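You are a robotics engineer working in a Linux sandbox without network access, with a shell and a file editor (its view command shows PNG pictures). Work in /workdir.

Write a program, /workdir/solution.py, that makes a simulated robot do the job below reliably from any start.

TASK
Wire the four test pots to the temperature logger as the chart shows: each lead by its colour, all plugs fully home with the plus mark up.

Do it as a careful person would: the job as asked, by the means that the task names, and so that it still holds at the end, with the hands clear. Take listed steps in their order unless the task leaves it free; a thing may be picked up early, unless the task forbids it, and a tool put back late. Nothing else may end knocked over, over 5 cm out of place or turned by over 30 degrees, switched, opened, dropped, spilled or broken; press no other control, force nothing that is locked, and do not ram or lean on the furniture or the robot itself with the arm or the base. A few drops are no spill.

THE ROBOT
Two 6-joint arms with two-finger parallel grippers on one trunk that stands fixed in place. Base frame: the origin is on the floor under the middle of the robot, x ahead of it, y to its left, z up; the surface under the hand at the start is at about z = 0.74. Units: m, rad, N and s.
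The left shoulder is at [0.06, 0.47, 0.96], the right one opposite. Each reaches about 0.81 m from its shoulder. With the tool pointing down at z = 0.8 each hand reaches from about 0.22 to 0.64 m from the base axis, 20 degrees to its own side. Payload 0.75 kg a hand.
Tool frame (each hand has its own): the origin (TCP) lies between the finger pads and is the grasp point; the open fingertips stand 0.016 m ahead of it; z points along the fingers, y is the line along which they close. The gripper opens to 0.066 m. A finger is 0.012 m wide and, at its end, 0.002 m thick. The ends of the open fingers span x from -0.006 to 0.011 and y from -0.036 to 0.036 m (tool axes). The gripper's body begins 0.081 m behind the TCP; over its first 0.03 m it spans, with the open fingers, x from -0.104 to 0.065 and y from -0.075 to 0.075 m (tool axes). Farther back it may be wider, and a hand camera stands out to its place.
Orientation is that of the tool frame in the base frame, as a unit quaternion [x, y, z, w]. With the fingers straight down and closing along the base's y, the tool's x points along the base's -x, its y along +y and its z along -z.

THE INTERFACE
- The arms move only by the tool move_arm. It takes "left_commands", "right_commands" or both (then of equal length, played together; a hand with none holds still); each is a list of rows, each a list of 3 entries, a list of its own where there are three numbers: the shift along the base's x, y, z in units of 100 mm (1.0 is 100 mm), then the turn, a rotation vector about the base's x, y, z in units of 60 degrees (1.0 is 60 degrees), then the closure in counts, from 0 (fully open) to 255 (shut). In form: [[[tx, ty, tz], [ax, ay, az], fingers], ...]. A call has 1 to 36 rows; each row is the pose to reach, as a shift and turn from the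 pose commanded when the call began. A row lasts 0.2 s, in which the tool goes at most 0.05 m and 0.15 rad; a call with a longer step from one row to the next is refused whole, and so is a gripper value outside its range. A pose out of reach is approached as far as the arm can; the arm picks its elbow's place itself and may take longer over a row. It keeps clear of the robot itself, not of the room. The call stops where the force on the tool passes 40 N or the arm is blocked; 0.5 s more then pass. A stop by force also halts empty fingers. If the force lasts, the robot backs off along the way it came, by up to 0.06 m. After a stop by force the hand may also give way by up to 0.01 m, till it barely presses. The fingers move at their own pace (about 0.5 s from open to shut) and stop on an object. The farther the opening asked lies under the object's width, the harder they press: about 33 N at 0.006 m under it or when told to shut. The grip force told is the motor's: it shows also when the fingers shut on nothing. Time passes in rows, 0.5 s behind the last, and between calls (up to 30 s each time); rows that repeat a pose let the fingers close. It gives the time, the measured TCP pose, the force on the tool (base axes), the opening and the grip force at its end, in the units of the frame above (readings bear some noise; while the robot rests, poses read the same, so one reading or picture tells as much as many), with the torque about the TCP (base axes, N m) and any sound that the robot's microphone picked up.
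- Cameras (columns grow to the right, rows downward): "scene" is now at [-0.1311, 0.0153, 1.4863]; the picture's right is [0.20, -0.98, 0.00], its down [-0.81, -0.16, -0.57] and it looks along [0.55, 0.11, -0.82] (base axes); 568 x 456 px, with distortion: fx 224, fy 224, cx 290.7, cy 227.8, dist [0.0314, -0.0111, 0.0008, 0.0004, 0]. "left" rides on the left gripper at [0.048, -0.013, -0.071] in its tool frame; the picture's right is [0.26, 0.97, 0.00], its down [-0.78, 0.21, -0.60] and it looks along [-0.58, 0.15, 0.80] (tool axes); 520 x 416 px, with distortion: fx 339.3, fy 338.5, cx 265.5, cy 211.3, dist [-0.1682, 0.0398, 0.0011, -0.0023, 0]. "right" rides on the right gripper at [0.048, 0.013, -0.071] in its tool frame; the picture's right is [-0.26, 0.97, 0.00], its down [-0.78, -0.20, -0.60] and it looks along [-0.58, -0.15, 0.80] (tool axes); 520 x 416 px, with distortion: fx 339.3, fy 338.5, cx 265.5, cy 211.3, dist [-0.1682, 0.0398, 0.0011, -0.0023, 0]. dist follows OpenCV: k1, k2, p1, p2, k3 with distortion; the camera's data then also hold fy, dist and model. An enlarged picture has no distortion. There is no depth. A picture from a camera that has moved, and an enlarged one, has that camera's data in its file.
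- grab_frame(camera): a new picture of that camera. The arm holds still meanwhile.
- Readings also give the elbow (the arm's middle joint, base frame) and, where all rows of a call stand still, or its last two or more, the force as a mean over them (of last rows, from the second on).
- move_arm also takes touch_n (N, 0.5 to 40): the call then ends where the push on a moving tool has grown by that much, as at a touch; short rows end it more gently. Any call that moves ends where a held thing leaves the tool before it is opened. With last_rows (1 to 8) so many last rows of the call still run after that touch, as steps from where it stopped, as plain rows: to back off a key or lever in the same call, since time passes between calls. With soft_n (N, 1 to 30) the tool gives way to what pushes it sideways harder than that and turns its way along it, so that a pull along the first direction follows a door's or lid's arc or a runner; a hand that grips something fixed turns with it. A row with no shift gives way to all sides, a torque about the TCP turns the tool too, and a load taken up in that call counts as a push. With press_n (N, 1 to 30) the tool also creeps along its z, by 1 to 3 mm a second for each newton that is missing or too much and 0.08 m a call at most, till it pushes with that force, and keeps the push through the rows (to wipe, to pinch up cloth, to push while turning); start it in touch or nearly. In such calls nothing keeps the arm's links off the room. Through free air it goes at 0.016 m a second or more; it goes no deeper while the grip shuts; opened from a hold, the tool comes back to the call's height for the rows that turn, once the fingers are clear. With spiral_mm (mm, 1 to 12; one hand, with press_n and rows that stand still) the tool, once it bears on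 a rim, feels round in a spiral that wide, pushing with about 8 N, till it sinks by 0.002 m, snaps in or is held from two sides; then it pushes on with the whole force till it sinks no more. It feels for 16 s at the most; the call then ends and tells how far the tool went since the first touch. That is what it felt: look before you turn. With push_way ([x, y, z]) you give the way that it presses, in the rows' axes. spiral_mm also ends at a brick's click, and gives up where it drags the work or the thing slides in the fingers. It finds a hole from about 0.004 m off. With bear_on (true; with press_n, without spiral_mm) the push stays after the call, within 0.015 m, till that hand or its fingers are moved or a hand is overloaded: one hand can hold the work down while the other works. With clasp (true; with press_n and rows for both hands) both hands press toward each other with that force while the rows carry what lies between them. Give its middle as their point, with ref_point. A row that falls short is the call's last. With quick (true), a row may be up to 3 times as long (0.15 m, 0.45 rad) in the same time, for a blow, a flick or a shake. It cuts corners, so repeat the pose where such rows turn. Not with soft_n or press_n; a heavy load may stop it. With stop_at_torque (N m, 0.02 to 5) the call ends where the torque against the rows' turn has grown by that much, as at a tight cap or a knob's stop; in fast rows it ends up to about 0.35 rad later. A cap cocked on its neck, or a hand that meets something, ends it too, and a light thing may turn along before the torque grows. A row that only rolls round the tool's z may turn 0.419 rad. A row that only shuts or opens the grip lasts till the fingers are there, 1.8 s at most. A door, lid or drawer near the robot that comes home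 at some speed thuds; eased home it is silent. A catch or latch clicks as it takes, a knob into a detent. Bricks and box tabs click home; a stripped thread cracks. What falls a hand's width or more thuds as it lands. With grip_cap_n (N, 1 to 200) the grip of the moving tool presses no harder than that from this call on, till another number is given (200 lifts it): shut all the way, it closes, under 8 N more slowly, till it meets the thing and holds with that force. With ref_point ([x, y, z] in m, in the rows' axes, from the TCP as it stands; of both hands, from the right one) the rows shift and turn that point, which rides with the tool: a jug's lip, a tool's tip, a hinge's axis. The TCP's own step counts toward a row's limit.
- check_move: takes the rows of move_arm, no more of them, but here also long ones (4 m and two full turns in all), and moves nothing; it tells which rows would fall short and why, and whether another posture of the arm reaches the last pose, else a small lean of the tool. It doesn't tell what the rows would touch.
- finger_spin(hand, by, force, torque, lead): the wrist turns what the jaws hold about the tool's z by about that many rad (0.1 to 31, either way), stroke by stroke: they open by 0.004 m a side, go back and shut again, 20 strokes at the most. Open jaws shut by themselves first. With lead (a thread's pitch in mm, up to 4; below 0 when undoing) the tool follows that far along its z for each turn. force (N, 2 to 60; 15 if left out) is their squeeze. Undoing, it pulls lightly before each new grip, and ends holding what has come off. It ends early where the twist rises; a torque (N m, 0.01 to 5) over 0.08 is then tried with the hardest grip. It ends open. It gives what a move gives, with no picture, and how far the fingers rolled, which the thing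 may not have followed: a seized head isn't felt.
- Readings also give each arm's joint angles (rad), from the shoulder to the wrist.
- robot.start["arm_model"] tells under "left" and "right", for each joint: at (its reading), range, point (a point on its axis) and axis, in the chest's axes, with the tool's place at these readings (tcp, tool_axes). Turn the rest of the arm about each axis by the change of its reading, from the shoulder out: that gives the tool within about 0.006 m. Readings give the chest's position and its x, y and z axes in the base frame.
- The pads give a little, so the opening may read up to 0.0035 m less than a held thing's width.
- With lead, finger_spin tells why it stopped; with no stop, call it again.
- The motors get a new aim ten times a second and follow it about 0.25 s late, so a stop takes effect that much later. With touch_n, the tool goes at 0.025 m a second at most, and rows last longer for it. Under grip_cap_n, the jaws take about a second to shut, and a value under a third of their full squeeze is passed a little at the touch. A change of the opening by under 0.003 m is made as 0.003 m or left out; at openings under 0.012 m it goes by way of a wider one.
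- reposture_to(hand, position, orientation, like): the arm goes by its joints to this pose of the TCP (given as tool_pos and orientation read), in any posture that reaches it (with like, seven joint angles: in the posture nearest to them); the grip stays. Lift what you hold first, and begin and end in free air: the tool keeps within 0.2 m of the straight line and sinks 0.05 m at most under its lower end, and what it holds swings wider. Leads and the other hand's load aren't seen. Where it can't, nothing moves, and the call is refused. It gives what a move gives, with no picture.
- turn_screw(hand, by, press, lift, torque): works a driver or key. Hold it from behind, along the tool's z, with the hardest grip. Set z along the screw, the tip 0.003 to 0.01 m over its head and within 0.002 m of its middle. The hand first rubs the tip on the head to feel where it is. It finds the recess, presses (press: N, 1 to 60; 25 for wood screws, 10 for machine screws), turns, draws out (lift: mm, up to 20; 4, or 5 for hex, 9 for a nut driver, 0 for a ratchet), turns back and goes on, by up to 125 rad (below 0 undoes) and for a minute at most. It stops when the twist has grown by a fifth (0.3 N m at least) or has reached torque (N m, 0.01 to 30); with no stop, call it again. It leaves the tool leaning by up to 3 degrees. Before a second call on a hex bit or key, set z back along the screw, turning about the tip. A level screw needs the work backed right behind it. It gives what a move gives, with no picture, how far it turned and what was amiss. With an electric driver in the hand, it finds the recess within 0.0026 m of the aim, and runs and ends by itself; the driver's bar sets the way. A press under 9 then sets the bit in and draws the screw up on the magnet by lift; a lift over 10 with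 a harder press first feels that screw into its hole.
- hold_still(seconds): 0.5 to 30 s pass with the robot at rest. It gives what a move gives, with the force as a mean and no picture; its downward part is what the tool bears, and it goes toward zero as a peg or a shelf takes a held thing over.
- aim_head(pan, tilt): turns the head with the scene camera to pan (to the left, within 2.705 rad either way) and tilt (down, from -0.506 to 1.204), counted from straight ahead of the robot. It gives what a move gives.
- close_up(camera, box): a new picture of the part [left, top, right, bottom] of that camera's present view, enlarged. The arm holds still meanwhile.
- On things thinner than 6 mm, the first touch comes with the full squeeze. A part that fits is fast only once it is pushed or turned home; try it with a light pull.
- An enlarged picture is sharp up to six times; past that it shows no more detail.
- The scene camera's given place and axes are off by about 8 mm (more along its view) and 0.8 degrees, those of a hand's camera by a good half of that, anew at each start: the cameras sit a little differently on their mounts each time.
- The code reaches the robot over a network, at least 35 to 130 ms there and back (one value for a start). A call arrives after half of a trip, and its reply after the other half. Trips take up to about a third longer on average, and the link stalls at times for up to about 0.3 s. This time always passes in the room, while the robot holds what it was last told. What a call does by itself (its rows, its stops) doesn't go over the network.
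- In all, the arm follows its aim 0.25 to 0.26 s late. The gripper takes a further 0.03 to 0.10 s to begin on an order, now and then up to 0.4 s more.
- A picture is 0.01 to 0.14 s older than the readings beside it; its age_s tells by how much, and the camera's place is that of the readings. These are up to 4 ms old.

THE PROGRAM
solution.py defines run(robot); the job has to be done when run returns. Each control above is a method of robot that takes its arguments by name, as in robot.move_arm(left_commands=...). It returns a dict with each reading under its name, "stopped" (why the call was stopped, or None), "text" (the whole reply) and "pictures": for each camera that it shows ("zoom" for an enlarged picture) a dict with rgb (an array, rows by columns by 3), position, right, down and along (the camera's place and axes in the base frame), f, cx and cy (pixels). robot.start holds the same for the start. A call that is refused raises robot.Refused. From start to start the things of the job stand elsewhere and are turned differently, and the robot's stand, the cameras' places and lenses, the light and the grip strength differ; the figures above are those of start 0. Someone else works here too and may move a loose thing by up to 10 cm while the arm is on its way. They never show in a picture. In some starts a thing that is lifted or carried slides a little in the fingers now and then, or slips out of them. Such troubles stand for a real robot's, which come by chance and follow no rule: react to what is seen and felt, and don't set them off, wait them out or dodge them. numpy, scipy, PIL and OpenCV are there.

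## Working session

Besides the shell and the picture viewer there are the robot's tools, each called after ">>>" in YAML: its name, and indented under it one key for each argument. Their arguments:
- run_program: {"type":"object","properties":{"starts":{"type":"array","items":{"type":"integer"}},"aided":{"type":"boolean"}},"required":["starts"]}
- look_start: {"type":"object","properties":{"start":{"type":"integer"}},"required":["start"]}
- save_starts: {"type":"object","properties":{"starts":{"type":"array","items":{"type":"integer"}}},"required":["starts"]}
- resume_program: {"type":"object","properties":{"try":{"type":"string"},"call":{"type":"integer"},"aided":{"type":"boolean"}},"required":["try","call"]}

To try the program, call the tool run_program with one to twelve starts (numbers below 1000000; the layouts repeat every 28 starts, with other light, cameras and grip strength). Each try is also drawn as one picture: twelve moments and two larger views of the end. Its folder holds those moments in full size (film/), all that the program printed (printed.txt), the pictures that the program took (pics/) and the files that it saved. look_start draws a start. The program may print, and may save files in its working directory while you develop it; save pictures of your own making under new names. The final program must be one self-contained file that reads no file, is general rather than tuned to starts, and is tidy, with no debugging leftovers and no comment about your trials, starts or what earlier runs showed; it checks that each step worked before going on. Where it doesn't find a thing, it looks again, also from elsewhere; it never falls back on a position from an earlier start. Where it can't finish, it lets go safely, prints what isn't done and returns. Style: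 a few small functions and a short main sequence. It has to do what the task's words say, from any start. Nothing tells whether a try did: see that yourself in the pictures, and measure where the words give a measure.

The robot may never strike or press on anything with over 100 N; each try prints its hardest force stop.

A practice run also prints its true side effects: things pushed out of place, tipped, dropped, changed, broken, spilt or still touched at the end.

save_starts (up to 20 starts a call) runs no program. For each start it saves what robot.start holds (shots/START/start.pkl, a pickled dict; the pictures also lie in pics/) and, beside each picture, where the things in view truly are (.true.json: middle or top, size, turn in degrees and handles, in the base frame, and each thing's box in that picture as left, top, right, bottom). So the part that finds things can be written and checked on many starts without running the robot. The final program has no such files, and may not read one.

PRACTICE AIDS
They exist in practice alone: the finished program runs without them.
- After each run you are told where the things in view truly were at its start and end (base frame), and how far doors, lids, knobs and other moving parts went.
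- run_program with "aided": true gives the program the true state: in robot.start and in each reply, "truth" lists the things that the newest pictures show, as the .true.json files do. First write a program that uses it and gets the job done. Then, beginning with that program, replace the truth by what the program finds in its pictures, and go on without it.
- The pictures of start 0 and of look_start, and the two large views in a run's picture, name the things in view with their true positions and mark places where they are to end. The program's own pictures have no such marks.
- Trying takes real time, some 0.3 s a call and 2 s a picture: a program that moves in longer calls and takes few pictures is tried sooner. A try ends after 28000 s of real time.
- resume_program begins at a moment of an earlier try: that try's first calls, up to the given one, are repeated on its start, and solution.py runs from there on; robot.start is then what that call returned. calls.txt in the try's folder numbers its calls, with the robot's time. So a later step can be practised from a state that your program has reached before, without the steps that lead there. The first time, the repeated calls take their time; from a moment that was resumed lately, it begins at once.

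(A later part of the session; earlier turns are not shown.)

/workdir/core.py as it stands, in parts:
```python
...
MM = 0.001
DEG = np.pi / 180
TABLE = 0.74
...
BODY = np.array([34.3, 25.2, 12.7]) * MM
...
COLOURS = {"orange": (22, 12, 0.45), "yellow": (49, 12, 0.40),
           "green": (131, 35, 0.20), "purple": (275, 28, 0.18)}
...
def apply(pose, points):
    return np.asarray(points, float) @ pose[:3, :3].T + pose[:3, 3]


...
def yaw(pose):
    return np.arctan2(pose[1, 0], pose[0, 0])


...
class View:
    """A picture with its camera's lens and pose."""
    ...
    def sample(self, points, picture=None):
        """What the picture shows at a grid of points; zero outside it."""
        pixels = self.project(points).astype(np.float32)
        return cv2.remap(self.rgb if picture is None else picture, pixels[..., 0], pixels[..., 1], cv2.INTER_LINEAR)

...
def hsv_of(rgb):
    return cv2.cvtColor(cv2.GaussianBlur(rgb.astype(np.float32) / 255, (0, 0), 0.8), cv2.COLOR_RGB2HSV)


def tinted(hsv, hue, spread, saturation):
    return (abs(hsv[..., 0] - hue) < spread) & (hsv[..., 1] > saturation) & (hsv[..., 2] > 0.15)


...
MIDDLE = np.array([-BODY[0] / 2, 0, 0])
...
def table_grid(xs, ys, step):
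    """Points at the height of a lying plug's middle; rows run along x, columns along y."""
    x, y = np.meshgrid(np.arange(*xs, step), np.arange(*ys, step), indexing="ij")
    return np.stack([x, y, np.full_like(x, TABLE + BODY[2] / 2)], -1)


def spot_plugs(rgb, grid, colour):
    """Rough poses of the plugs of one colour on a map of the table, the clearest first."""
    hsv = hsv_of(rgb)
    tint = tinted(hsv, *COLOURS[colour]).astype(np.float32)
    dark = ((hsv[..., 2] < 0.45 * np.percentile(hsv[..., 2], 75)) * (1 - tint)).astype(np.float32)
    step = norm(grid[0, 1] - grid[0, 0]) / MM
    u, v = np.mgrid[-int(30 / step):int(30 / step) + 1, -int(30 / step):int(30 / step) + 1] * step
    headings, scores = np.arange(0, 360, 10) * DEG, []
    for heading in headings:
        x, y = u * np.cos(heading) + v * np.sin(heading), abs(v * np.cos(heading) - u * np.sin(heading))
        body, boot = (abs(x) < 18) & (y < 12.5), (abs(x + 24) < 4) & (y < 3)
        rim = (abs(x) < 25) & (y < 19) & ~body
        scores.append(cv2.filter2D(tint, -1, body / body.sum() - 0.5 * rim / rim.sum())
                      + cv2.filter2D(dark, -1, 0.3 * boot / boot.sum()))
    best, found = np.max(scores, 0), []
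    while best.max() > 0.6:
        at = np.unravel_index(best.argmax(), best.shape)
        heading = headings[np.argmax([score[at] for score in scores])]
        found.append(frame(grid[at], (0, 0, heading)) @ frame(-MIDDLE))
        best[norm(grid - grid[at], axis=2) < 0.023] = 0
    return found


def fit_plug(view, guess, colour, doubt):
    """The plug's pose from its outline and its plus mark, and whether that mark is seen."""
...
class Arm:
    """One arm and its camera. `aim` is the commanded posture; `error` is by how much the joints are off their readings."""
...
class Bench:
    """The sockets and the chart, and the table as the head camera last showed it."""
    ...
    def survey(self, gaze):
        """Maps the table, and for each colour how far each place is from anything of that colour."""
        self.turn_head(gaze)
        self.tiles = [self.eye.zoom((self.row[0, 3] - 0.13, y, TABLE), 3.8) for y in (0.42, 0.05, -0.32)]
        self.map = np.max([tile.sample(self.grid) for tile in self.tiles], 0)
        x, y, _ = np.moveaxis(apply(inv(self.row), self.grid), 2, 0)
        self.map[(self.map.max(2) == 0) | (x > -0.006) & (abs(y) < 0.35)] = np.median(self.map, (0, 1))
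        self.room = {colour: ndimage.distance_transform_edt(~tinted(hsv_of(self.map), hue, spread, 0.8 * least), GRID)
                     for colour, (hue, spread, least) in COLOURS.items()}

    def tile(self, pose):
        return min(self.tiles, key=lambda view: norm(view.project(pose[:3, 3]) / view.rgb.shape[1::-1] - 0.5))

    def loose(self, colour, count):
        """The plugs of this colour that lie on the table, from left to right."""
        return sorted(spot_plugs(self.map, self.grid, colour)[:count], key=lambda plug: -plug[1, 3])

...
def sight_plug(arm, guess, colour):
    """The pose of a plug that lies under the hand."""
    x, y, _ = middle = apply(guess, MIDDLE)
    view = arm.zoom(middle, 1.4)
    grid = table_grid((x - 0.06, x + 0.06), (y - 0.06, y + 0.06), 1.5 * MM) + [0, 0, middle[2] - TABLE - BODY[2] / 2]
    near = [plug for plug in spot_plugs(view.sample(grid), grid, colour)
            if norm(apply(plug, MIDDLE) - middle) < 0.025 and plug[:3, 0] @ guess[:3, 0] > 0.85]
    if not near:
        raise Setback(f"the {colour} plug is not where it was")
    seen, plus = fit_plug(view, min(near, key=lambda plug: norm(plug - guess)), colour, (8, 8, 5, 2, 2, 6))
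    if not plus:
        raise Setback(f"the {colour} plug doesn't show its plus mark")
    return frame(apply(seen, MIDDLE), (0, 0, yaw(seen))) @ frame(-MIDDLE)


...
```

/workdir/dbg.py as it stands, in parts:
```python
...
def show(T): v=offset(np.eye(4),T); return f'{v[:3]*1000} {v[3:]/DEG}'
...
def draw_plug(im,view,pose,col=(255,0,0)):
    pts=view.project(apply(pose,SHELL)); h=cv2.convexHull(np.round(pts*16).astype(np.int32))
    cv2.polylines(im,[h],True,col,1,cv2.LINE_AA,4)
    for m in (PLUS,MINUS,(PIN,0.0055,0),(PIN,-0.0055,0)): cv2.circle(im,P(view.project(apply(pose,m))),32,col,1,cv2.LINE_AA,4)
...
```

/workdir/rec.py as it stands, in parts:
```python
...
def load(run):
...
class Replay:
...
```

View /tmp/m.png

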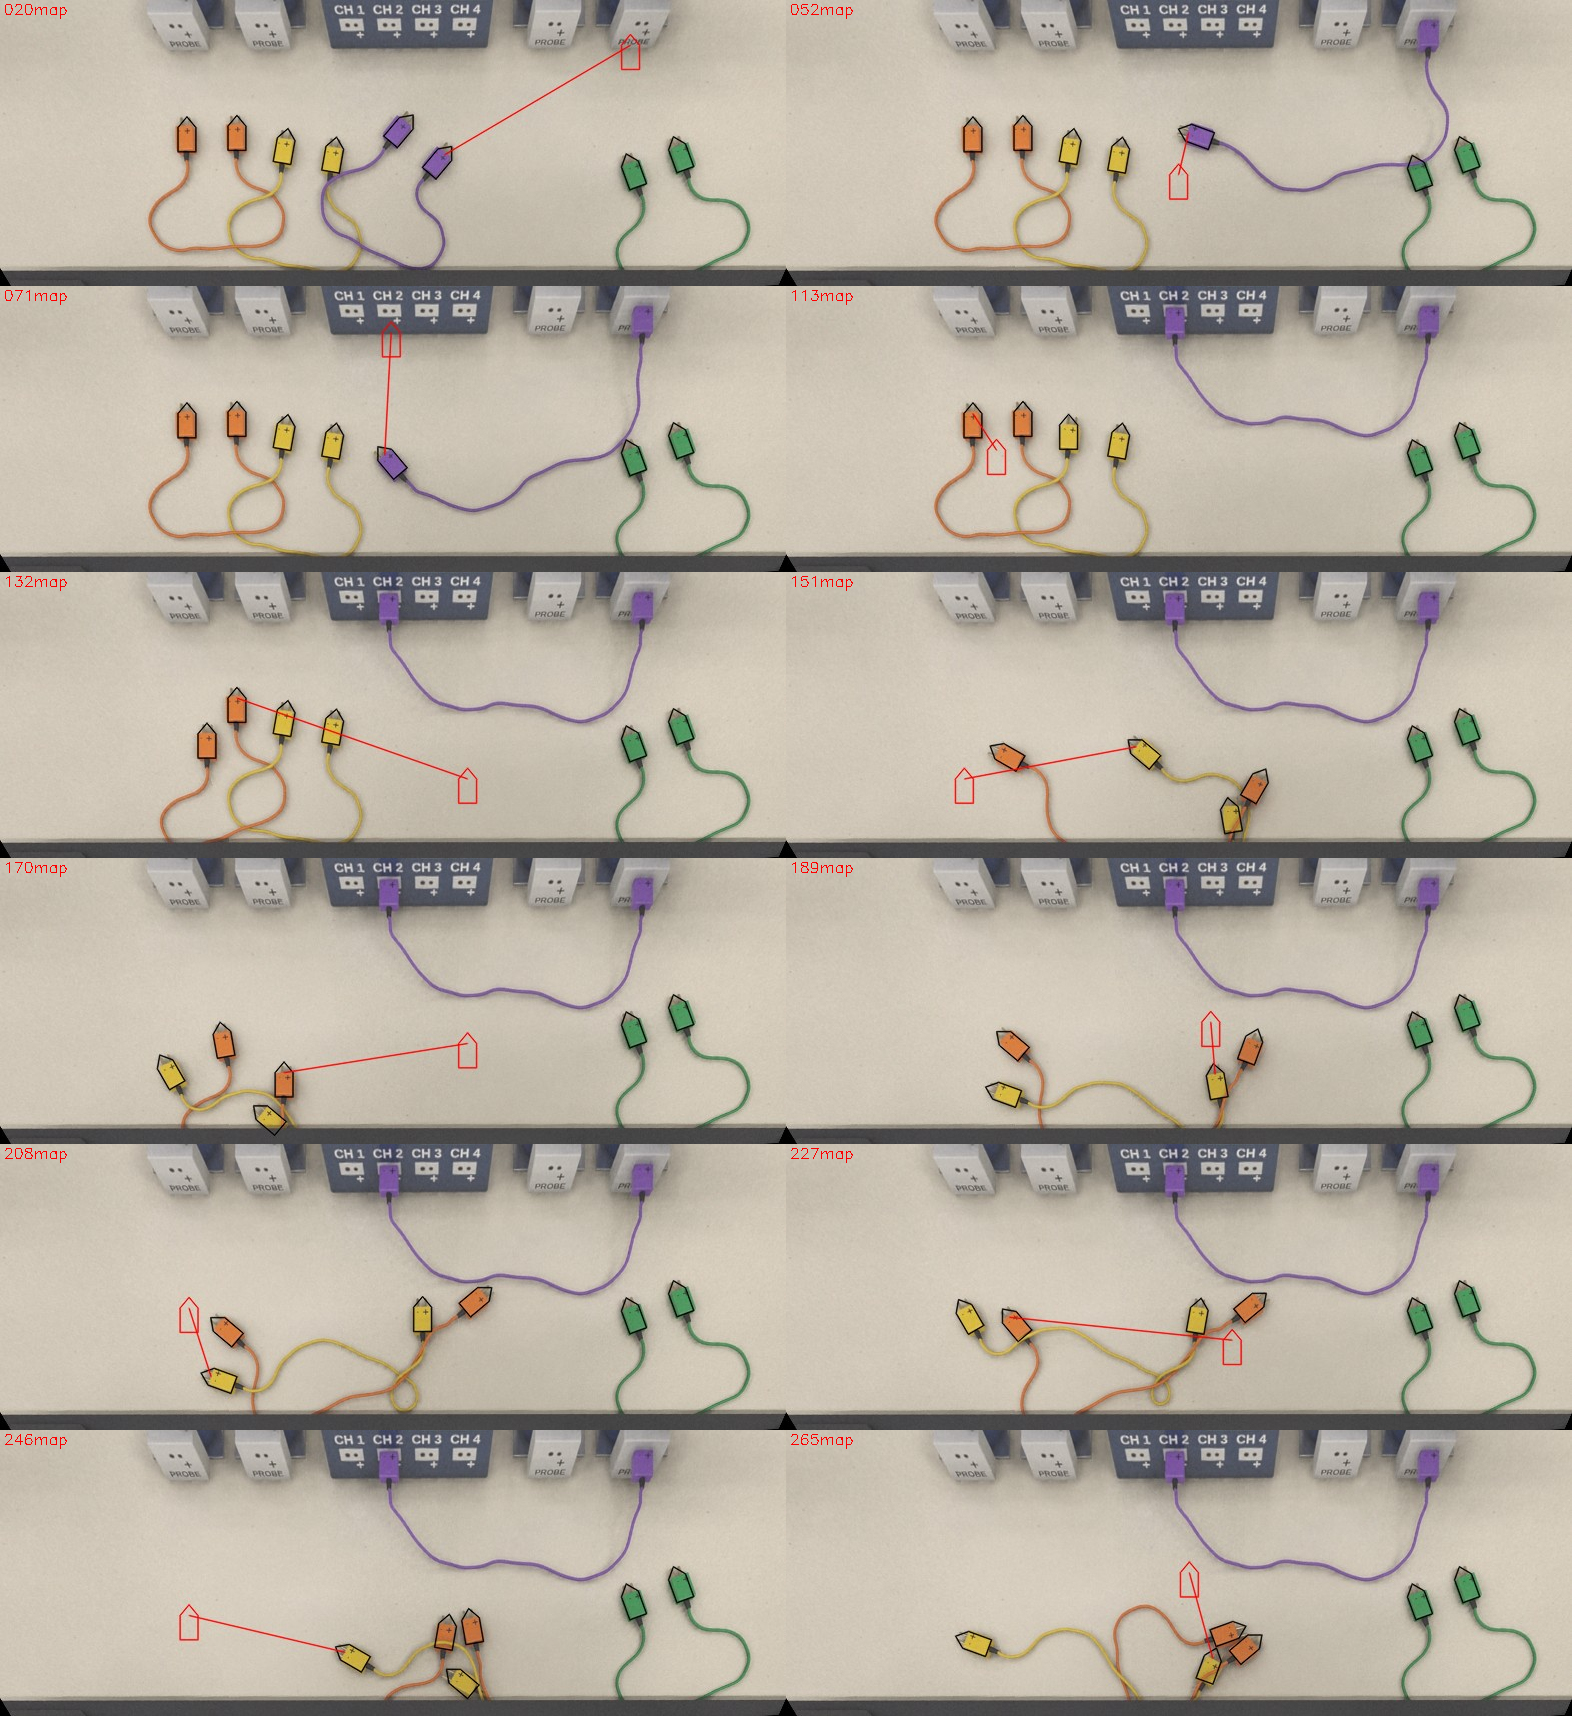

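View /tmp/m2.png

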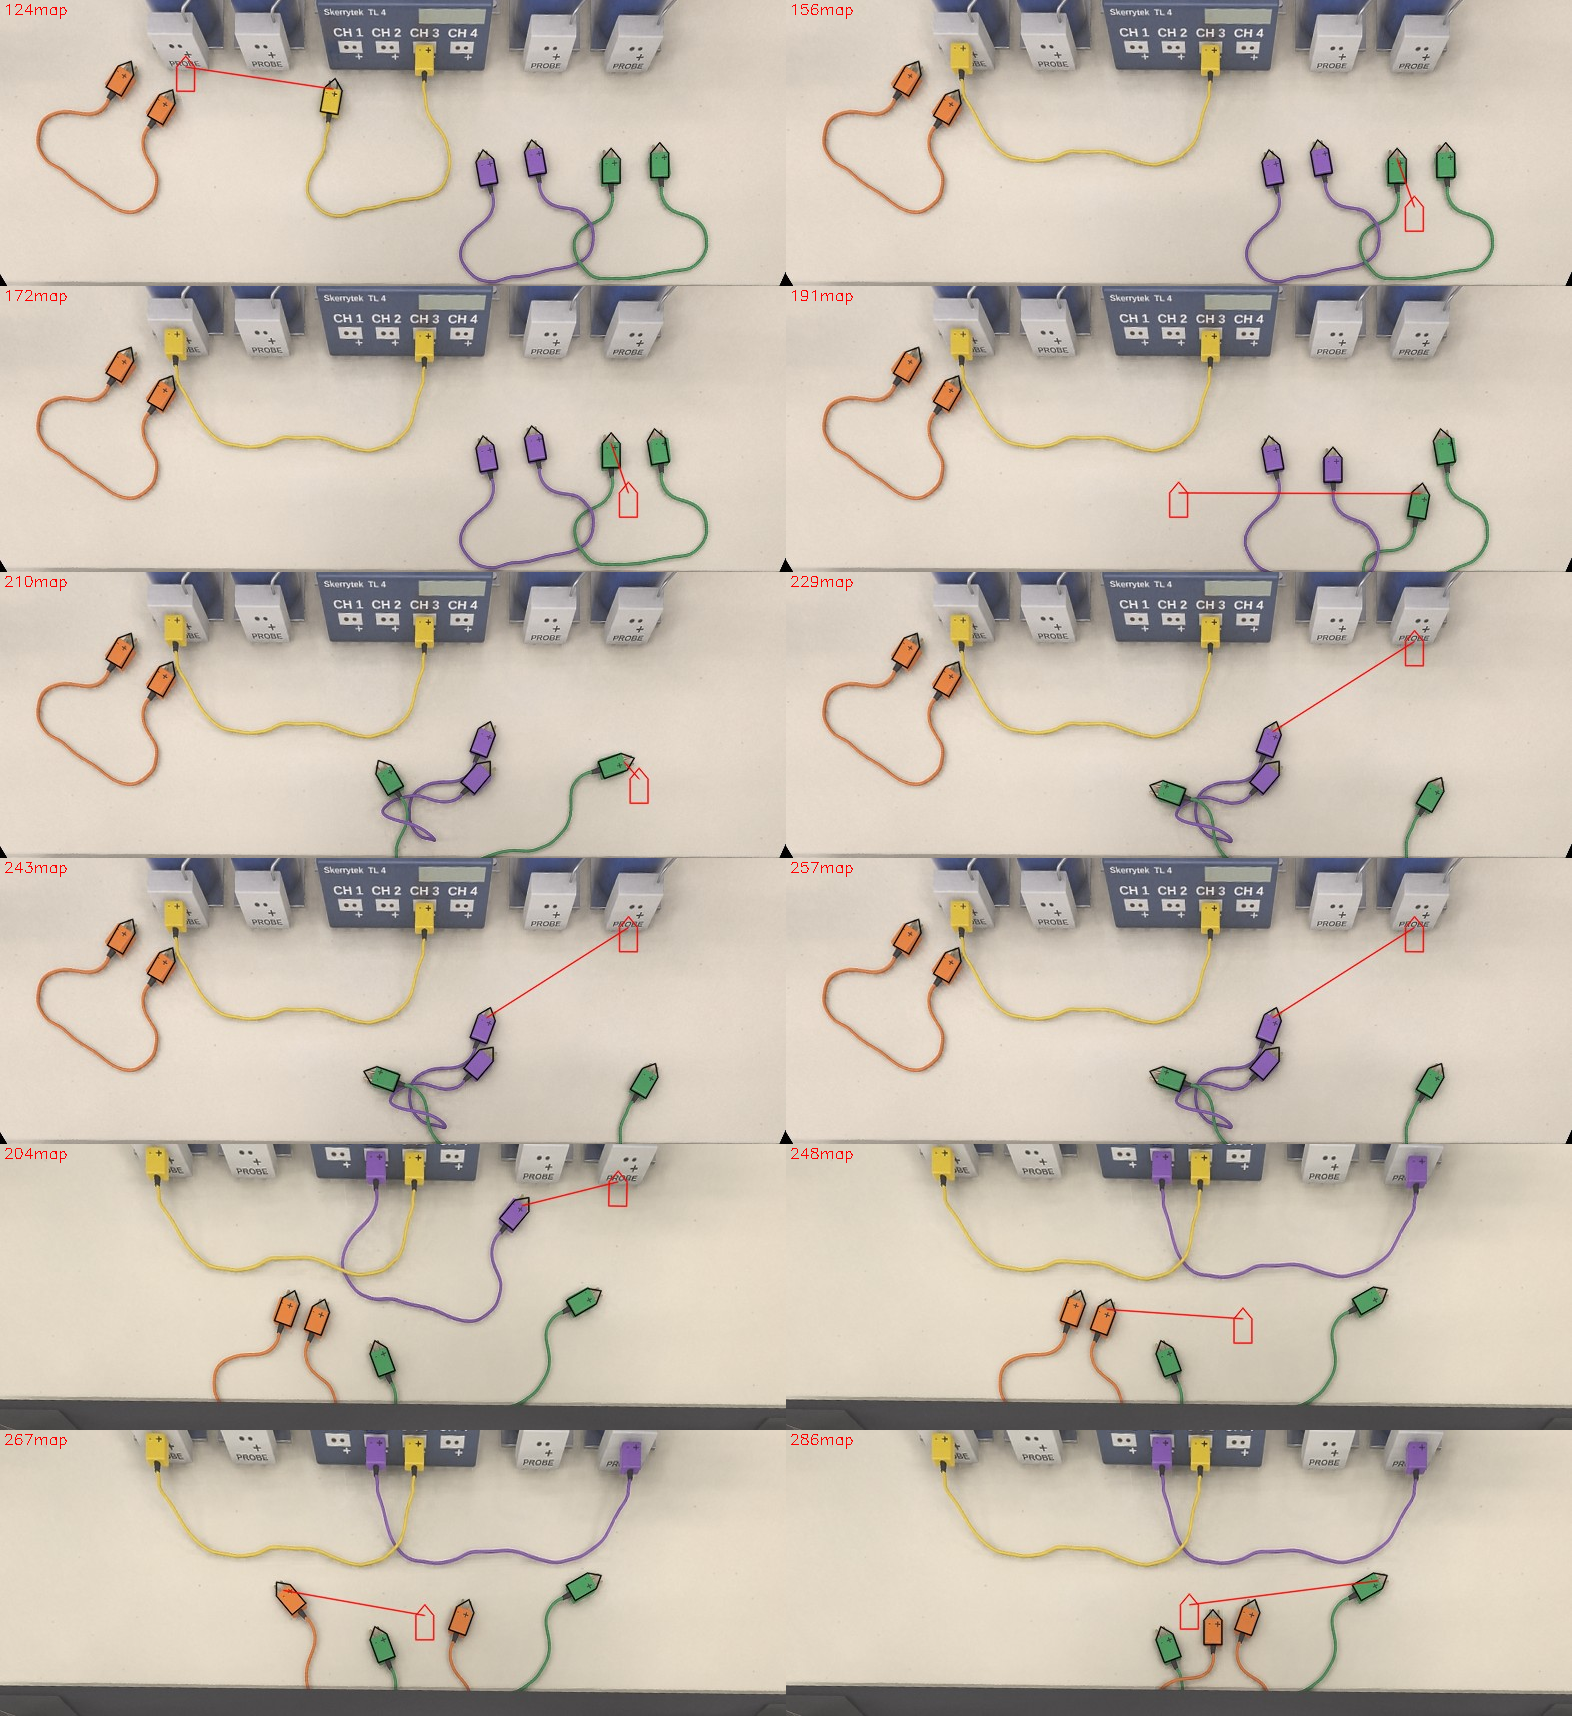

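```bash
cd /workdir && grep -l spiral *.py runs/*/calls.txt 2>/dev/null | head; python3 - <<'E'
import re,glob,numpy as np
np.set_printoptions(precision=2,suppress=True,linewidth=200)
V=lambda s:np.array(s.split(),float)
rows=[];first=[]
for f in sorted(glob.glob('runs/019*/log.txt')+glob.glob('runs/020*/log.txt')):
    H=[];pl=None
    for l in open(f):
        g=re.findall(r'\[([^\]]*)\]',l)
        if ' pick ' in l and 'FAILED' not in l: side=l.split()[2]; tilt=l.split()[4]; pl=None
        if '   plug [' in l and pl is None: pl=V(g[0])
        if 'plug_in' in l and 'FAILED' not in l: name=l.split('plug_in')[1].strip(); n=0
        if '   sock' in l and ' at ' in l and 'none' not in l: first.append((f[-10:-8],name,side,pl,V(g[0]),V(g[1])))
        if '   holes [' in l: H.append((V(g[0]),V(g[1])))
        if 'entered' in l:
            e=V(g[0]); n+=1
            print(f[-10:-8],f'{name:6}{side:6}',tilt,n,'STALL' if e[0]<-11.7 else '     ',e,'F',V(g[2]),'| last',H[-1][1] if H else None,'upd',H[-1][0] if H else None)
            rows.append((e,H)); H=[]
for r in first: print(*r)
E
```

```text
40 CH 3  left   36 1       [-10.2  -0.7   0.8] F [-16.4  19.5   5.2] | last [-21.7   1.6  -2.1] upd [-0.3 -0.2  0.2]
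40 pot 1 left   26 1 STALL [-13.1  -0.6  -0.8] F [-18.4   4.6   8.2] | last [-21.   -0.7  -0.5] upd [-0.9 -0.3 -0.2]
40 pot 1 left   26 2       [-8.  -0.9 -0.8] F [-15.3   5.1   6.1] | last [-23.6   1.9  -0.8] upd [ 0.2 -0.2 -0.6]
40 pot 1 left   26 3       [-10.7  -0.5  -0.8] F [-17.5   3.9   5.8] | last [-21.5   0.1  -2.4] upd [ 0.1 -0.2 -0. ]
40 CH 2  left   36 1 STALL [-12.7  -0.8   0.2] F [-16.3  14.    7.3] | last [-21.   -4.2  -0.6] upd [-0.3 -0.1 -0.1]
40 CH 2  left   36 2 STALL [-13.8  -4.6  -1.1] F [-15.8  13.7   3.9] | last [-20.1   0.4  -0.4] upd [-0.8 -0.4 -0.1]
40 CH 2  left   36 3       [-9.8 -0.1  0.9] F [-11.8  14.    5.1] | last [-22.4  -0.6  -0.7] upd [-0.1 -0.1  0.1]
40 pot 4 right  26 1       [-9.2  0.1  0.3] F [-11.8  -4.    4.4] | last [-22.7   0.8   0.2] upd [-0.4  0.1  0.1]
40 pot 2 left   22 1 STALL [-13.1  -1.3  -0.3] F [-20.6  10.1   7.4] | last [-20.2   0.6   0.3] upd [-0.8 -0.  -0.1]
40 pot 2 left   22 2 STALL [-14.2  -1.3  -0.8] F [-22.5  10.5   8.1] | last [-23.3   0.1   0.1] upd [ 0.5  0.1 -0.3]
40 pot 2 left   22 3 STALL [-14.1  -1.   -0.4] F [-22.2  10.3   8.7] | last [-21.7   1.   -1.1] upd [ 0.6 -0.1 -0.2]
40 pot 2 left   22 4       [-10.1  -0.6   1.1] F [-17.4   8.9   8.2] | last [-22.    0.3  -1.1] upd [ 0.2 -0.1 -0.3]
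40 CH 1  left   26 1       [-10.9  -0.5   0.9] F [-10.8   9.1   3.2] | last [-21.1  -0.2  -0.8] upd [-0.3 -0.3  0.1]
50 CH 3  left   36 1       [-10.6  -0.2  -0.8] F [-14.5  18.5   4.9] | last [-21.1   0.1  -0.4] upd [-0.5 -0.1 -0.1]
50 pot 1 left   26 1       [-10.6  -0.2  -1.1] F [-11.    3.3   6.1] | last [-20.9   0.5   0.2] upd [-0.9  0.   0.2]
50 CH 2  left   36 1       [-10.4  -0.   -0.2] F [-13.   15.6   5.8] | last [-21.9  -0.    1.5] upd [-0.3 -0.1 -0.3]
50 pot 4 right  26 1       [-10.1   0.3   0.3] F [-11.7  -3.7   4.1] | last [-22.    0.2   0.2] upd [-0.   0.1  0.1]
50 pot 2 left   22 1 STALL [-14.   -1.2  -0.4] F [-23.7  10.7   8.4] | last [-20.7   1.7  -1.2] upd [-0.2 -0.2  0.1]
50 pot 2 left   22 2       [-8.2 -0.1  0.4] F [-12.5   6.    5.1] | last [-21.7   0.2  -0.1] upd [-0.6 -0.1  0. ]
50 CH 1  left   26 1 STALL [-13.5  -0.6  -0.2] F [-21.   17.7   8.6] | last [-21.9  -0.1  -0.8] upd [-0.5 -0.3  0.3]
50 CH 1  left   26 2       [-11.   -0.2   0. ] F [-14.   13.1   4.8] | last [-27.9   0.4   1.2] upd [-0.   0.3  0.4]
50 pot 3 right  22 1 STALL [-12.6   1.   -0.3] F [-20.1 -11.8   8.4] | last [-22.   -0.7  -0.5] upd [-0.5  0.5  0. ]
50 pot 3 right  22 2       [-10.2   0.7   0.5] F [-14.9  -9.2   4.1] | last [-27.2  -1.5   2.1] upd [-0.   0.   0.1]
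50 CH 4  right  30 1       [-10.4   0.7   0.7] F [-14.7 -14.1   4.9] | last [-22.5  -0.   -1.3] upd [-0.  -0.   0.1]
30 CH 3  left   36 1       [-9.8 -0.1 -1. ] F [-12.4  15.    4.7] | last [-23.8   0.6  -0. ] upd [-0.3 -0.2 -0. ]
30 pot 1 left   26 1       [-9.5  0.  -0.6] F [-14.2   3.8   8.2] | last [-21.2  -0.1   1.8] upd [-0.9 -0.1 -0.1]
31 CH 3  left   36 1 STALL [-13.9  -4.7  -1.8] F [-17.4  16.4   3.9] | last [-21.8   1.   -0.3] upd [-0.8 -0.1 -0.2]
31 CH 3  left   36 2       [-10.6  -0.   -0.9] F [-13.   15.4   4.6] | last [-27.6   0.7   1.5] upd [-0.8 -0.1  0.1]
32 pot 1 left   26 1       [-8.9 -0.6  0.5] F [-10.2   2.7   5.5] | last [-20.2   0.6  -0. ] upd [-0.6 -0.  -0.4]
35 CH 3  right  36 1 STALL [-13.3   1.8  -0.4] F [-20.4 -22.2   7.6] | last [-19.7   0.5  -0.7] upd [-1.2  0.1  0. ]
35 CH 3  right  36 2 STALL [-13.4   1.8  -1. ] F [-18.8 -17.6   7.4] | last [-27.7  -2.2   1. ] upd [-0.6 -0.1 -0.2]
35 CH 3  right  36 3       [-10.7   0.9  -0.1] F [-17.2 -20.    5.6] | last [-34.4   1.   -4.2] upd [ 0.4 -0.   0.4]
35 pot 1 left   26 1 STALL [-11.9  -0.   -1.6] F [-20.2   4.8   8.5] | last [-22.    0.1  -0.3] upd [-0.8  0.4  0.1]
35 pot 1 left   26 2       [-10.4   0.3  -0. ] F [-12.8   4.4   4.6] | last [-21.7  -0.3  -1.3] upd [-0.1  0.1  0.3]
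35 CH 2  left   30 1       [-10.3   0.2   0.2] F [-14.1  14.    5.1] | last [-21.1   0.2   0. ] upd [-0.8 -0.1 -0.1]
35 pot 4 right  36 1 STALL [-12.3   1.   -2.6] F [-19.1  -7.1  10.2] | last [-21.8  -0.7  -0.5] upd [-1.   0.2 -0. ]
35 pot 4 right  36 2       [-9.9 -0.  -0.2] F [-10.5  -3.2   5.4] | last [-21.2   0.3  -0.5] upd [-1.   0.1  0.2]
35 CH 1  left   26 1       [-10.   -0.1   0.1] F [-14.5  12.    4.8] | last [-22.9  -0.6  -0.4] upd [-0.5 -0.   0. ]
35 pot 2 left   22 1 STALL [-12.1   0.7  -0.8] F [-15.4   5.9   6.5] | last [-19.8  -1.3   0.2] upd [-1.  -0.5  0. ]
35 pot 2 left   22 2       [-10.3   0.3   0.2] F [-15.6   8.8   6.8] | last [-23.2  -0.   -0.7] upd [ 0.1 -0.2  0.4]
35 pot 3 right  22 1       [-11.1   0.4  -1. ] F [-15.4  -9.    2.4] | last [-21.2  -1.2  -0. ] upd [-0.3  0.3 -0.2]
35 CH 4  right  30 1 STALL [-13.    0.8  -0.1] F [-15.5 -14.4   5. ] | last [-21.   -0.7   0.2] upd [-0.7 -0.1  0.1]
35 CH 4  right  30 2 STALL [-14.7   1.7  -0.9] F [-23.4 -19.9   8.4] | last [-24.7  -1.5  -1. ] upd [ 1.3  0.1 -0.1]
35 CH 4  right  30 3 STALL [-13.2   0.8  -0.8] F [-17.8 -16.1   4.9] | last [-26.8  -0.2   2.9] upd [-1.4  0.1 -0.5]
35 CH 4  right  30 4       [-10.8   0.4  -0.1] F [-14.7 -13.4   3.9] | last [-27.4  -0.4   2.5] upd [-0.8  0.1 -0.1]
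46 pot 4 right  22 1       [-9.5  0.1  0.7] F [-8.2 -2.4  3.5] | last [-22.2   0.6  -0.7] upd [0.  0.  0.1]
46 CH 2  left   26 1 STALL [-12.9  -1.   -0.7] F [-17.5  14.6   8.2] | last [-21.9   0.5   0.1] upd [-0.8 -0.  -0.1]
46 CH 2  left   26 2       [-10.9  -0.2   0.2] F [-16.8  14.8   3.9] | last [-24.9  -0.5   0.6] upd [ 1.   0.2 -0.3]
54 CH 3  left   33 1       [-10.6  -0.4   1. ] F [-15.   18.3   4.9] | last [-21.8  -0.9  -1.1] upd [-0.6  0.2 -0.1]
54 pot 1 left   26 1 STALL [-13.1  -0.4  -0.8] F [-23.5   2.6  10.2] | last [-21.    0.   -0.4] upd [-0.6  0.   0. ]
54 pot 1 left   26 2 STALL [-15.   -0.8  -2.2] F [-26.5   5.7  11.1] | last [-22.8   0.4  -2.2] upd [0.1 0.  0. ]
54 pot 1 left   26 3 STALL [-14.9  -0.4  -1.1] F [-25.5   5.4  10.8] | last [-22.7   0.1  -0.8] upd [ 0.4  0.  -0.1]
54 pot 1 left   26 4 STALL [-15.2   0.1  -1.9] F [-26.6   5.5  10.7] | last [-22.5   0.1  -0.5] upd [ 0.   0.2 -0.2]
54 pot 1 left   26 5 STALL [-14.5  -0.6  -1. ] F [-25.1   5.6  12.4] | last [-21.   -0.2  -0.8] upd [-0.  -0.  -0.2]
54 pot 1 left   30 1       [-8.   0.   0.5] F [-9.8  1.8  7.3] | last [-22.5  -0.1  -1.1] upd [-0.5  0.2  0.2]
54 pot 4 right  22 1       [-8.3  0.5  0.4] F [-11.9  -5.2   4.9] | last [-22.6  -0.4  -0.7] upd [ 0.1  0.1 -0.2]
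40 CH 3 left [0.4 2.7 0.1] [-0.2  0.   2.9] [0.2 0.2 0.2]
40 pot 1 left [-0.3  1.1  0.2] [-2.7 -2.3  1.1] [ 0.  -0.  -0.6]
40 CH 2 left [-0.6 -1.9 -0.8] [-0.6  0.1  3.3] [-0.2 -0.2  0.6]
40 pot 4 right [-3.  -0.7 -3.4] [-1.7 -0.  -0.6] [-0.1 -0.3 -0.1]
40 pot 2 left [2.9 0.1 0. ] [-2.2  0.5  1.7] [ 0.4 -0.5 -0.3]
40 CH 1 left [-6.9  0.8 -4.3] [-0.6  2.7 -0.3] [0.4 0.  0.3]
50 CH 3 left [ 3.2 -2.6 -2.7] [-3.3  2.2 -1. ] [0.1 0.5 0.1]
50 pot 1 left [ 0.6 -1.3 -1.8] [ 0.6  1.  -2.1] [ 0.4 -0.4 -1. ]
50 CH 2 left [-4.8  3.2 -5. ] [-1.8  4.5 -3.1] [ 0.  -0.5  0.8]
50 pot 4 right [ 0.6  2.2 -0.3] [-5.3 -0.7 -1.5] [-0.7 -0.4 -0.2]
50 pot 2 left [-0.2 -0.4 -4.9] [-1.8  3.  -4.1] [-0.4  0.1 -0.4]
50 CH 1 left [-1.6 -0.7 -6.4] [-2.7  3.7 -3.4] [ 0.4 -0.5  0.5]
50 pot 3 right [ 3.4 -2.8 -3.5] [-4.1 -3.4 -3. ] [-0.   1.   0.4]
50 CH 4 right [-7.5 -0.3 -5. ] [-1.   0.8  2.3] [ 0.1  0.2 -0.7]
30 CH 3 left [-0.6 -3.6 -1.1] [-0.8  1.  -0.6] [-0.   0.2 -0.2]
30 pot 1 left [ 0.6 -1.5 -0.6] [2.7 1.5 3.8] [-0.2 -0.8 -0. ]
31 CH 3 left [-0.5 -1.2 -1.7] [-1.3 -0.1 -0. ] [-0.   0.7 -0.6]
32 pot 1 left [-2.   2.3 -3.2] [6.5 3.2 2.7] [ 0.1 -1.4 -0.4]
35 CH 3 right [-1.4  2.4 -3. ] [-1.4  0.9 -0.4] [-0.3  0.  -0.5]
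35 pot 1 left [ 5.3  0.2 -0.5] [-5.6  0.4 -3.7] [ 0.4 -0.3  0.1]
35 CH 2 left [-1.1  8.2 -4.6] [ 1.1  2.4 -2.3] [0.2 0.5 0.1]
35 pot 4 right [-3.4  8.7 -1.8] [ 4.7  3.7 -0. ] [-0.1  0.   0.2]
35 CH 1 left [ 7.8  1.1 -2.6] [-0.6  0.8 -1.5] [-0.1  0.3 -0.2]
35 pot 2 left [ 6.4 -4.4 -4. ] [-3.7  1.  -2.6] [-0.2  0.  -1. ]
35 pot 3 right [-3.9  3.4 -1. ] [ 1.4  3.4 -0.7] [-0.1  0.   0.2]
35 CH 4 right [ 3.9  1.8 -1.8] [-1.8  3.4  0. ] [ 0.   0.5 -0.5]
46 pot 4 right [ 1.1  1.8 -2. ] [ 0.7  0.1 -0.4] [-0.2 -0.2  0.3]
46 CH 2 left [ 1.3  1.6 -0.8] [-2.8 -1.5  0.2] [0.3 0.3 0.3]
54 CH 3 left [-2.2 -2.2 -0.4] [-1.  -1.5  1. ] [ 0.1 -0.1  0.1]
54 pot 1 left [-2.6 -3.6 -0.7] [-3.9 -1.4  1.3] [-0.6 -0.4 -0.1]
54 pot 1 left [-3.1  4.  -1.9] [-1.6  3.7  0.4] [ 0.4 -0.4  0.1]
54 pot 4 right [-6.6 -2.3 -4.2] [ 5.9  1.3 -3.9] [-0.1  0.   1.2]
```

```bash
cd /workdir && cp core.py core_d.py && cat > t20.py <<'E'
# dump sight_plug inputs and surveys from recorded runs (old core)
import sys,pickle,importlib,numpy as np,rec,io,contextlib
core=importlib.import_module(sys.argv[1])
for run in sys.argv[2:]:
    out=[];sv=[]
    z0=core.Arm.zoom; s0=core.sight_plug; v0=core.Bench.survey
    last=[None]
    def zoom(arm,*a): last[0]=z0(arm,*a); return last[0]
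    def sight(arm,guess,colour):
        r=None
        try: r=s0(arm,guess,colour); return r
        finally: out.append((R.n,dict(last[0].__dict__),guess,colour,r))
    def survey(b,g): v0(b,g); sv.append((R.n,b.row,[dict(t.__dict__) for t in b.tiles]))
    core.Arm.zoom=zoom; core.sight_plug=sight; core.Bench.survey=survey
    R=rec.Replay(run)
    try:
        with contextlib.redirect_stdout(io.StringIO()): core.run(R)
    except SystemExit as e: print(e)
    core.Arm.zoom=z0; core.sight_plug=s0; core.Bench.survey=v0
    pickle.dump((out,sv),open(f'runs/{run}/dump.pkl','wb')); print(run,len(out),len(sv),flush=True)
E
export OMP_NUM_THREADS=1; time (python3 t20.py core_d 019_start50 020_start30 020_start31 020_start32 020_start46 & python3 t20.py core_d 019_start40 020_start35 020_start54; wait)
```

```text
019_start50 42 15
019_start40 36 16
020_start30 19 8
020_start31 15 7
020_start35 45 16
020_start32 22 9
020_start54 34 15
020_start46 40 17
real	2m9.209s
user	3m55.622s
sys	0m2.993s
```

```bash
cd /workdir && python3 - <<'E'
s=open('core.py').read()
s=s.replace('''def spot_plugs(rgb, grid, colour):
    """Rough poses of the plugs of one colour on a map of the table, the clearest first."""
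    hsv = hsv_of(rgb)
    tint = tinted(hsv, *COLOURS[colour]).astype(np.float32)
''','''def spot_plugs(show, grid, colour):
    """Rough poses of the plugs of one colour, the clearest first; `show` gives the colours seen at a grid of points."""
    low, hsv, high = (hsv_of(show(grid + [0, 0, z])) for z in (-5 * MM, 0, 5 * MM))
    tint = (tinted(low, *COLOURS[colour]) & tinted(high, *COLOURS[colour])).astype(np.float32)
''')
s=s.replace("while best.max() > 0.6:","while best.max() > 0.55:")
s=s.replace("spot_plugs(view.sample(grid), grid, colour)","spot_plugs(view.sample, grid, colour)")
s=s.replace('''        self.map = np.max([tile.sample(self.grid) for tile in self.tiles], 0)
        x, y, _ = np.moveaxis(apply(inv(self.row), self.grid), 2, 0)
        self.map[(self.map.max(2) == 0) | (x > -0.006) & (abs(y) < 0.35)] = np.median(self.map, (0, 1))
''','''        self.map = self.show(self.grid)
''')
s=s.replace('''    def tile(self, pose):''','''    def show(self, grid):
        rgb = np.max([tile.sample(grid) for tile in self.tiles], 0)
        x, y, _ = np.moveaxis(apply(inv(self.row), grid), 2, 0)
        rgb[(rgb.max(2) == 0) | (x > -0.006) & (abs(y) < 0.35)] = np.median(rgb, (0, 1))
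        return rgb

    def tile(self, pose):''')
s=s.replace("spot_plugs(self.map, self.grid, colour)[:count]","spot_plugs(self.show, self.grid, colour)[:count]")
open('core.py','w').write(s)
E
cat > t21.py <<'E'
import pickle,glob,core,numpy as np,cv2
from core import *
np.set_printoptions(precision=1,suppress=True)
def V(d): v=View.__new__(View); v.__dict__=d; return v
E=[]
for f in sorted(glob.glob('runs/02*/dump.pkl')+glob.glob('runs/019*/dump.pkl')):
    for n,d,guess,colour,r in pickle.load(open(f,'rb'))[0]:
        view=V(d); x,y,_=middle=apply(guess,MIDDLE)
        grid = table_grid((x - 0.06, x + 0.06), (y - 0.06, y + 0.06), 1.5 * MM) + [0, 0, middle[2] - TABLE - BODY[2] / 2]
        found=spot_plugs(view.sample,grid,colour)
        near=[p for p in found if norm(apply(p, MIDDLE) - middle) < 0.025 and p[:3, 0] @ guess[:3, 0] > 0.85]
        if not near: print(f[5:16],n,'none',r is not None,[((inv(guess)@p)[:2,3]*1000,round(yaw(inv(guess)@p)/DEG)) for p in found]); continue
        try: seen,plus=fit_plug(view,near[0],colour,(8,8,5,2,2,6))
        except Setback as e: print(f[5:16],n,e); continue
        e=inv(seen)@near[0]; E.append(np.r_[e[:3,3]*1000,yaw(e)/DEG])
        if len(near)>1 or not plus or r is None or abs(E[-1][:2]).max()>6: print(f[5:16],n,len(near),plus,r is not None,E[-1])
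E=np.array(E); print(len(E),E.mean(0),E.std(0),abs(E).max(0))
E
python3 t21.py
```

```text
019_start40 57 2 True True [ 2.  -0.2 -0.5 -0.1]
019_start40 60 2 True True [ 2.2  0.3 -0.9 -0.1]
019_start40 354 1 True False [ 1.4 -2.2 -0.2 -3.4]
019_start40 401 1 False False [-2.7 -3.1  3.2 -5.6]
019_start40 410 1 False False [-2.3 -2.9  3.7 -5.6]
019_start40 419 1 False False [-3.5 -2.5  3.9 -5.6]
019_start40 428 1 False False [-1.5 -3.4  2.7 -5.5]
019_start50 129 1 True True [-7.7  0.1  5.1  0.7]
019_start50 297 2 True True [-0.1  1.4  4.6  3.3]
019_start50 337 2 True True [ 1.8 -2.8  0.  -4.9]
020_start30 110 1 True False [ 0.5 -3.1 -0.2 -5.9]
020_start30 121 1 True False [-0.9 -2.5 -0.1 -5.9]
020_start30 135 1 True False [ 0.5 -3.2 -0.3 -5.8]
020_start30 146 1 True False [-0.9  2.8 -0.1  4. ]
020_start31 89 1 True False [ 1.  -2.6 -0.4 -3.9]
020_start31 100 1 True False [ 0.3 -1.6 -0.1 -3.9]
020_start31 109 1 True True [10.4 -1.3 -0.5 -4.3]
020_start31 111 1 True False [ 0.3 -1.6 -0.2 -3.9]
020_start31 122 1 True False [ 0.5 -1.5 -1.1 -3.9]
020_start32 22 1 True False [ 3.1 -1.3 -4.7 -1.9]
020_start32 84 2 True True [ 2.4  0.3 -0.5  0.4]
020_start32 107 1 True True [-9.8 -0.7 10.9  2.8]
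020_start32 126 1 True True [-11.9  -1.3   8.9   1.2]
020_start32 145 1 True True [-11.   -4.1   9.2  -6.3]
020_start32 147 1 True True [6.1 2.8 3.8 3.8]
020_start32 170 1 True True [-9.3 -1.   8.9  0.5]
020_start35 175 2 True True [ 2.7  0.3 -1.2 -0.2]
020_start46 24 2 True True [ 2.  -1.2  0.  -2.2]
020_start46 158 2 True True [ 1.6  2.2 -0.7  3.7]
020_start46 177 2 True True [2.7 0.7 3.  1.6]
020_start46 196 none True [(array([-20.2,  -9.7]), -120)]
020_start46 287 none False []
020_start46 297 none False []
020_start46 307 none False []
020_start46 317 none False []
020_start54 212 the green plug's outline is unclear
020_start54 233 2 True True [1.2 1.8 0.5 3.8]
020_start54 236 2 True False [0.6 2.9 0.2 3.8]
020_start54 250 2 True False [1.1 2.  0.2 4. ]
020_start54 261 2 True True [0.1 3.2 0.9 3.7]
020_start54 291 1 False False [ 4.6 -0.5  4.  -2.9]
020_start54 300 1 False False [ 0.2 -0.2  3.9 -2.7]
020_start54 309 1 False False [-3.1 -0.3  4.1 -3.1]
020_start54 318 1 False False [-1.7 -0.   5.4 -1.2]
247 [ 0.1 -0.1  1.  -0.3] [2.4 1.7 2.2 3.4] [11.9  4.7 10.9  9.3]
```

```bash
cd /workdir && cat > t22.py <<'E'
import pickle,sys,core,numpy as np,cv2,dbg
from core import *
def V(d): v=View.__new__(View); v.__dict__=d; return v
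ims=[]
for a in sys.argv[1:]:
    run,k=a.split(':')
    for n,d,guess,colour,r in pickle.load(open(f'runs/{run}/dump.pkl','rb'))[0]:
        if n!=int(k): continue
        view=V(d); x,y,_=middle=apply(guess,MIDDLE); im=view.rgb.copy()
        grid = table_grid((x - 0.06, x + 0.06), (y - 0.06, y + 0.06), 1.5 * MM) + [0, 0, middle[2] - TABLE - BODY[2] / 2]
        dbg.draw_plug(im,view,guess,(0,0,255))
        for p in spot_plugs(view.sample,grid,colour): dbg.draw_plug(im,view,p,(255,0,0))
        if r is not None: dbg.draw_plug(im,view,r,(0,255,0))
        ims.append(im[::-1,::-1,::-1])
cv2.imwrite('/tmp/m.png',np.hstack(ims))
E
python3 t22.py 020_start46:196 020_start46:287 020_start54:212
```

```text
(no output)
```

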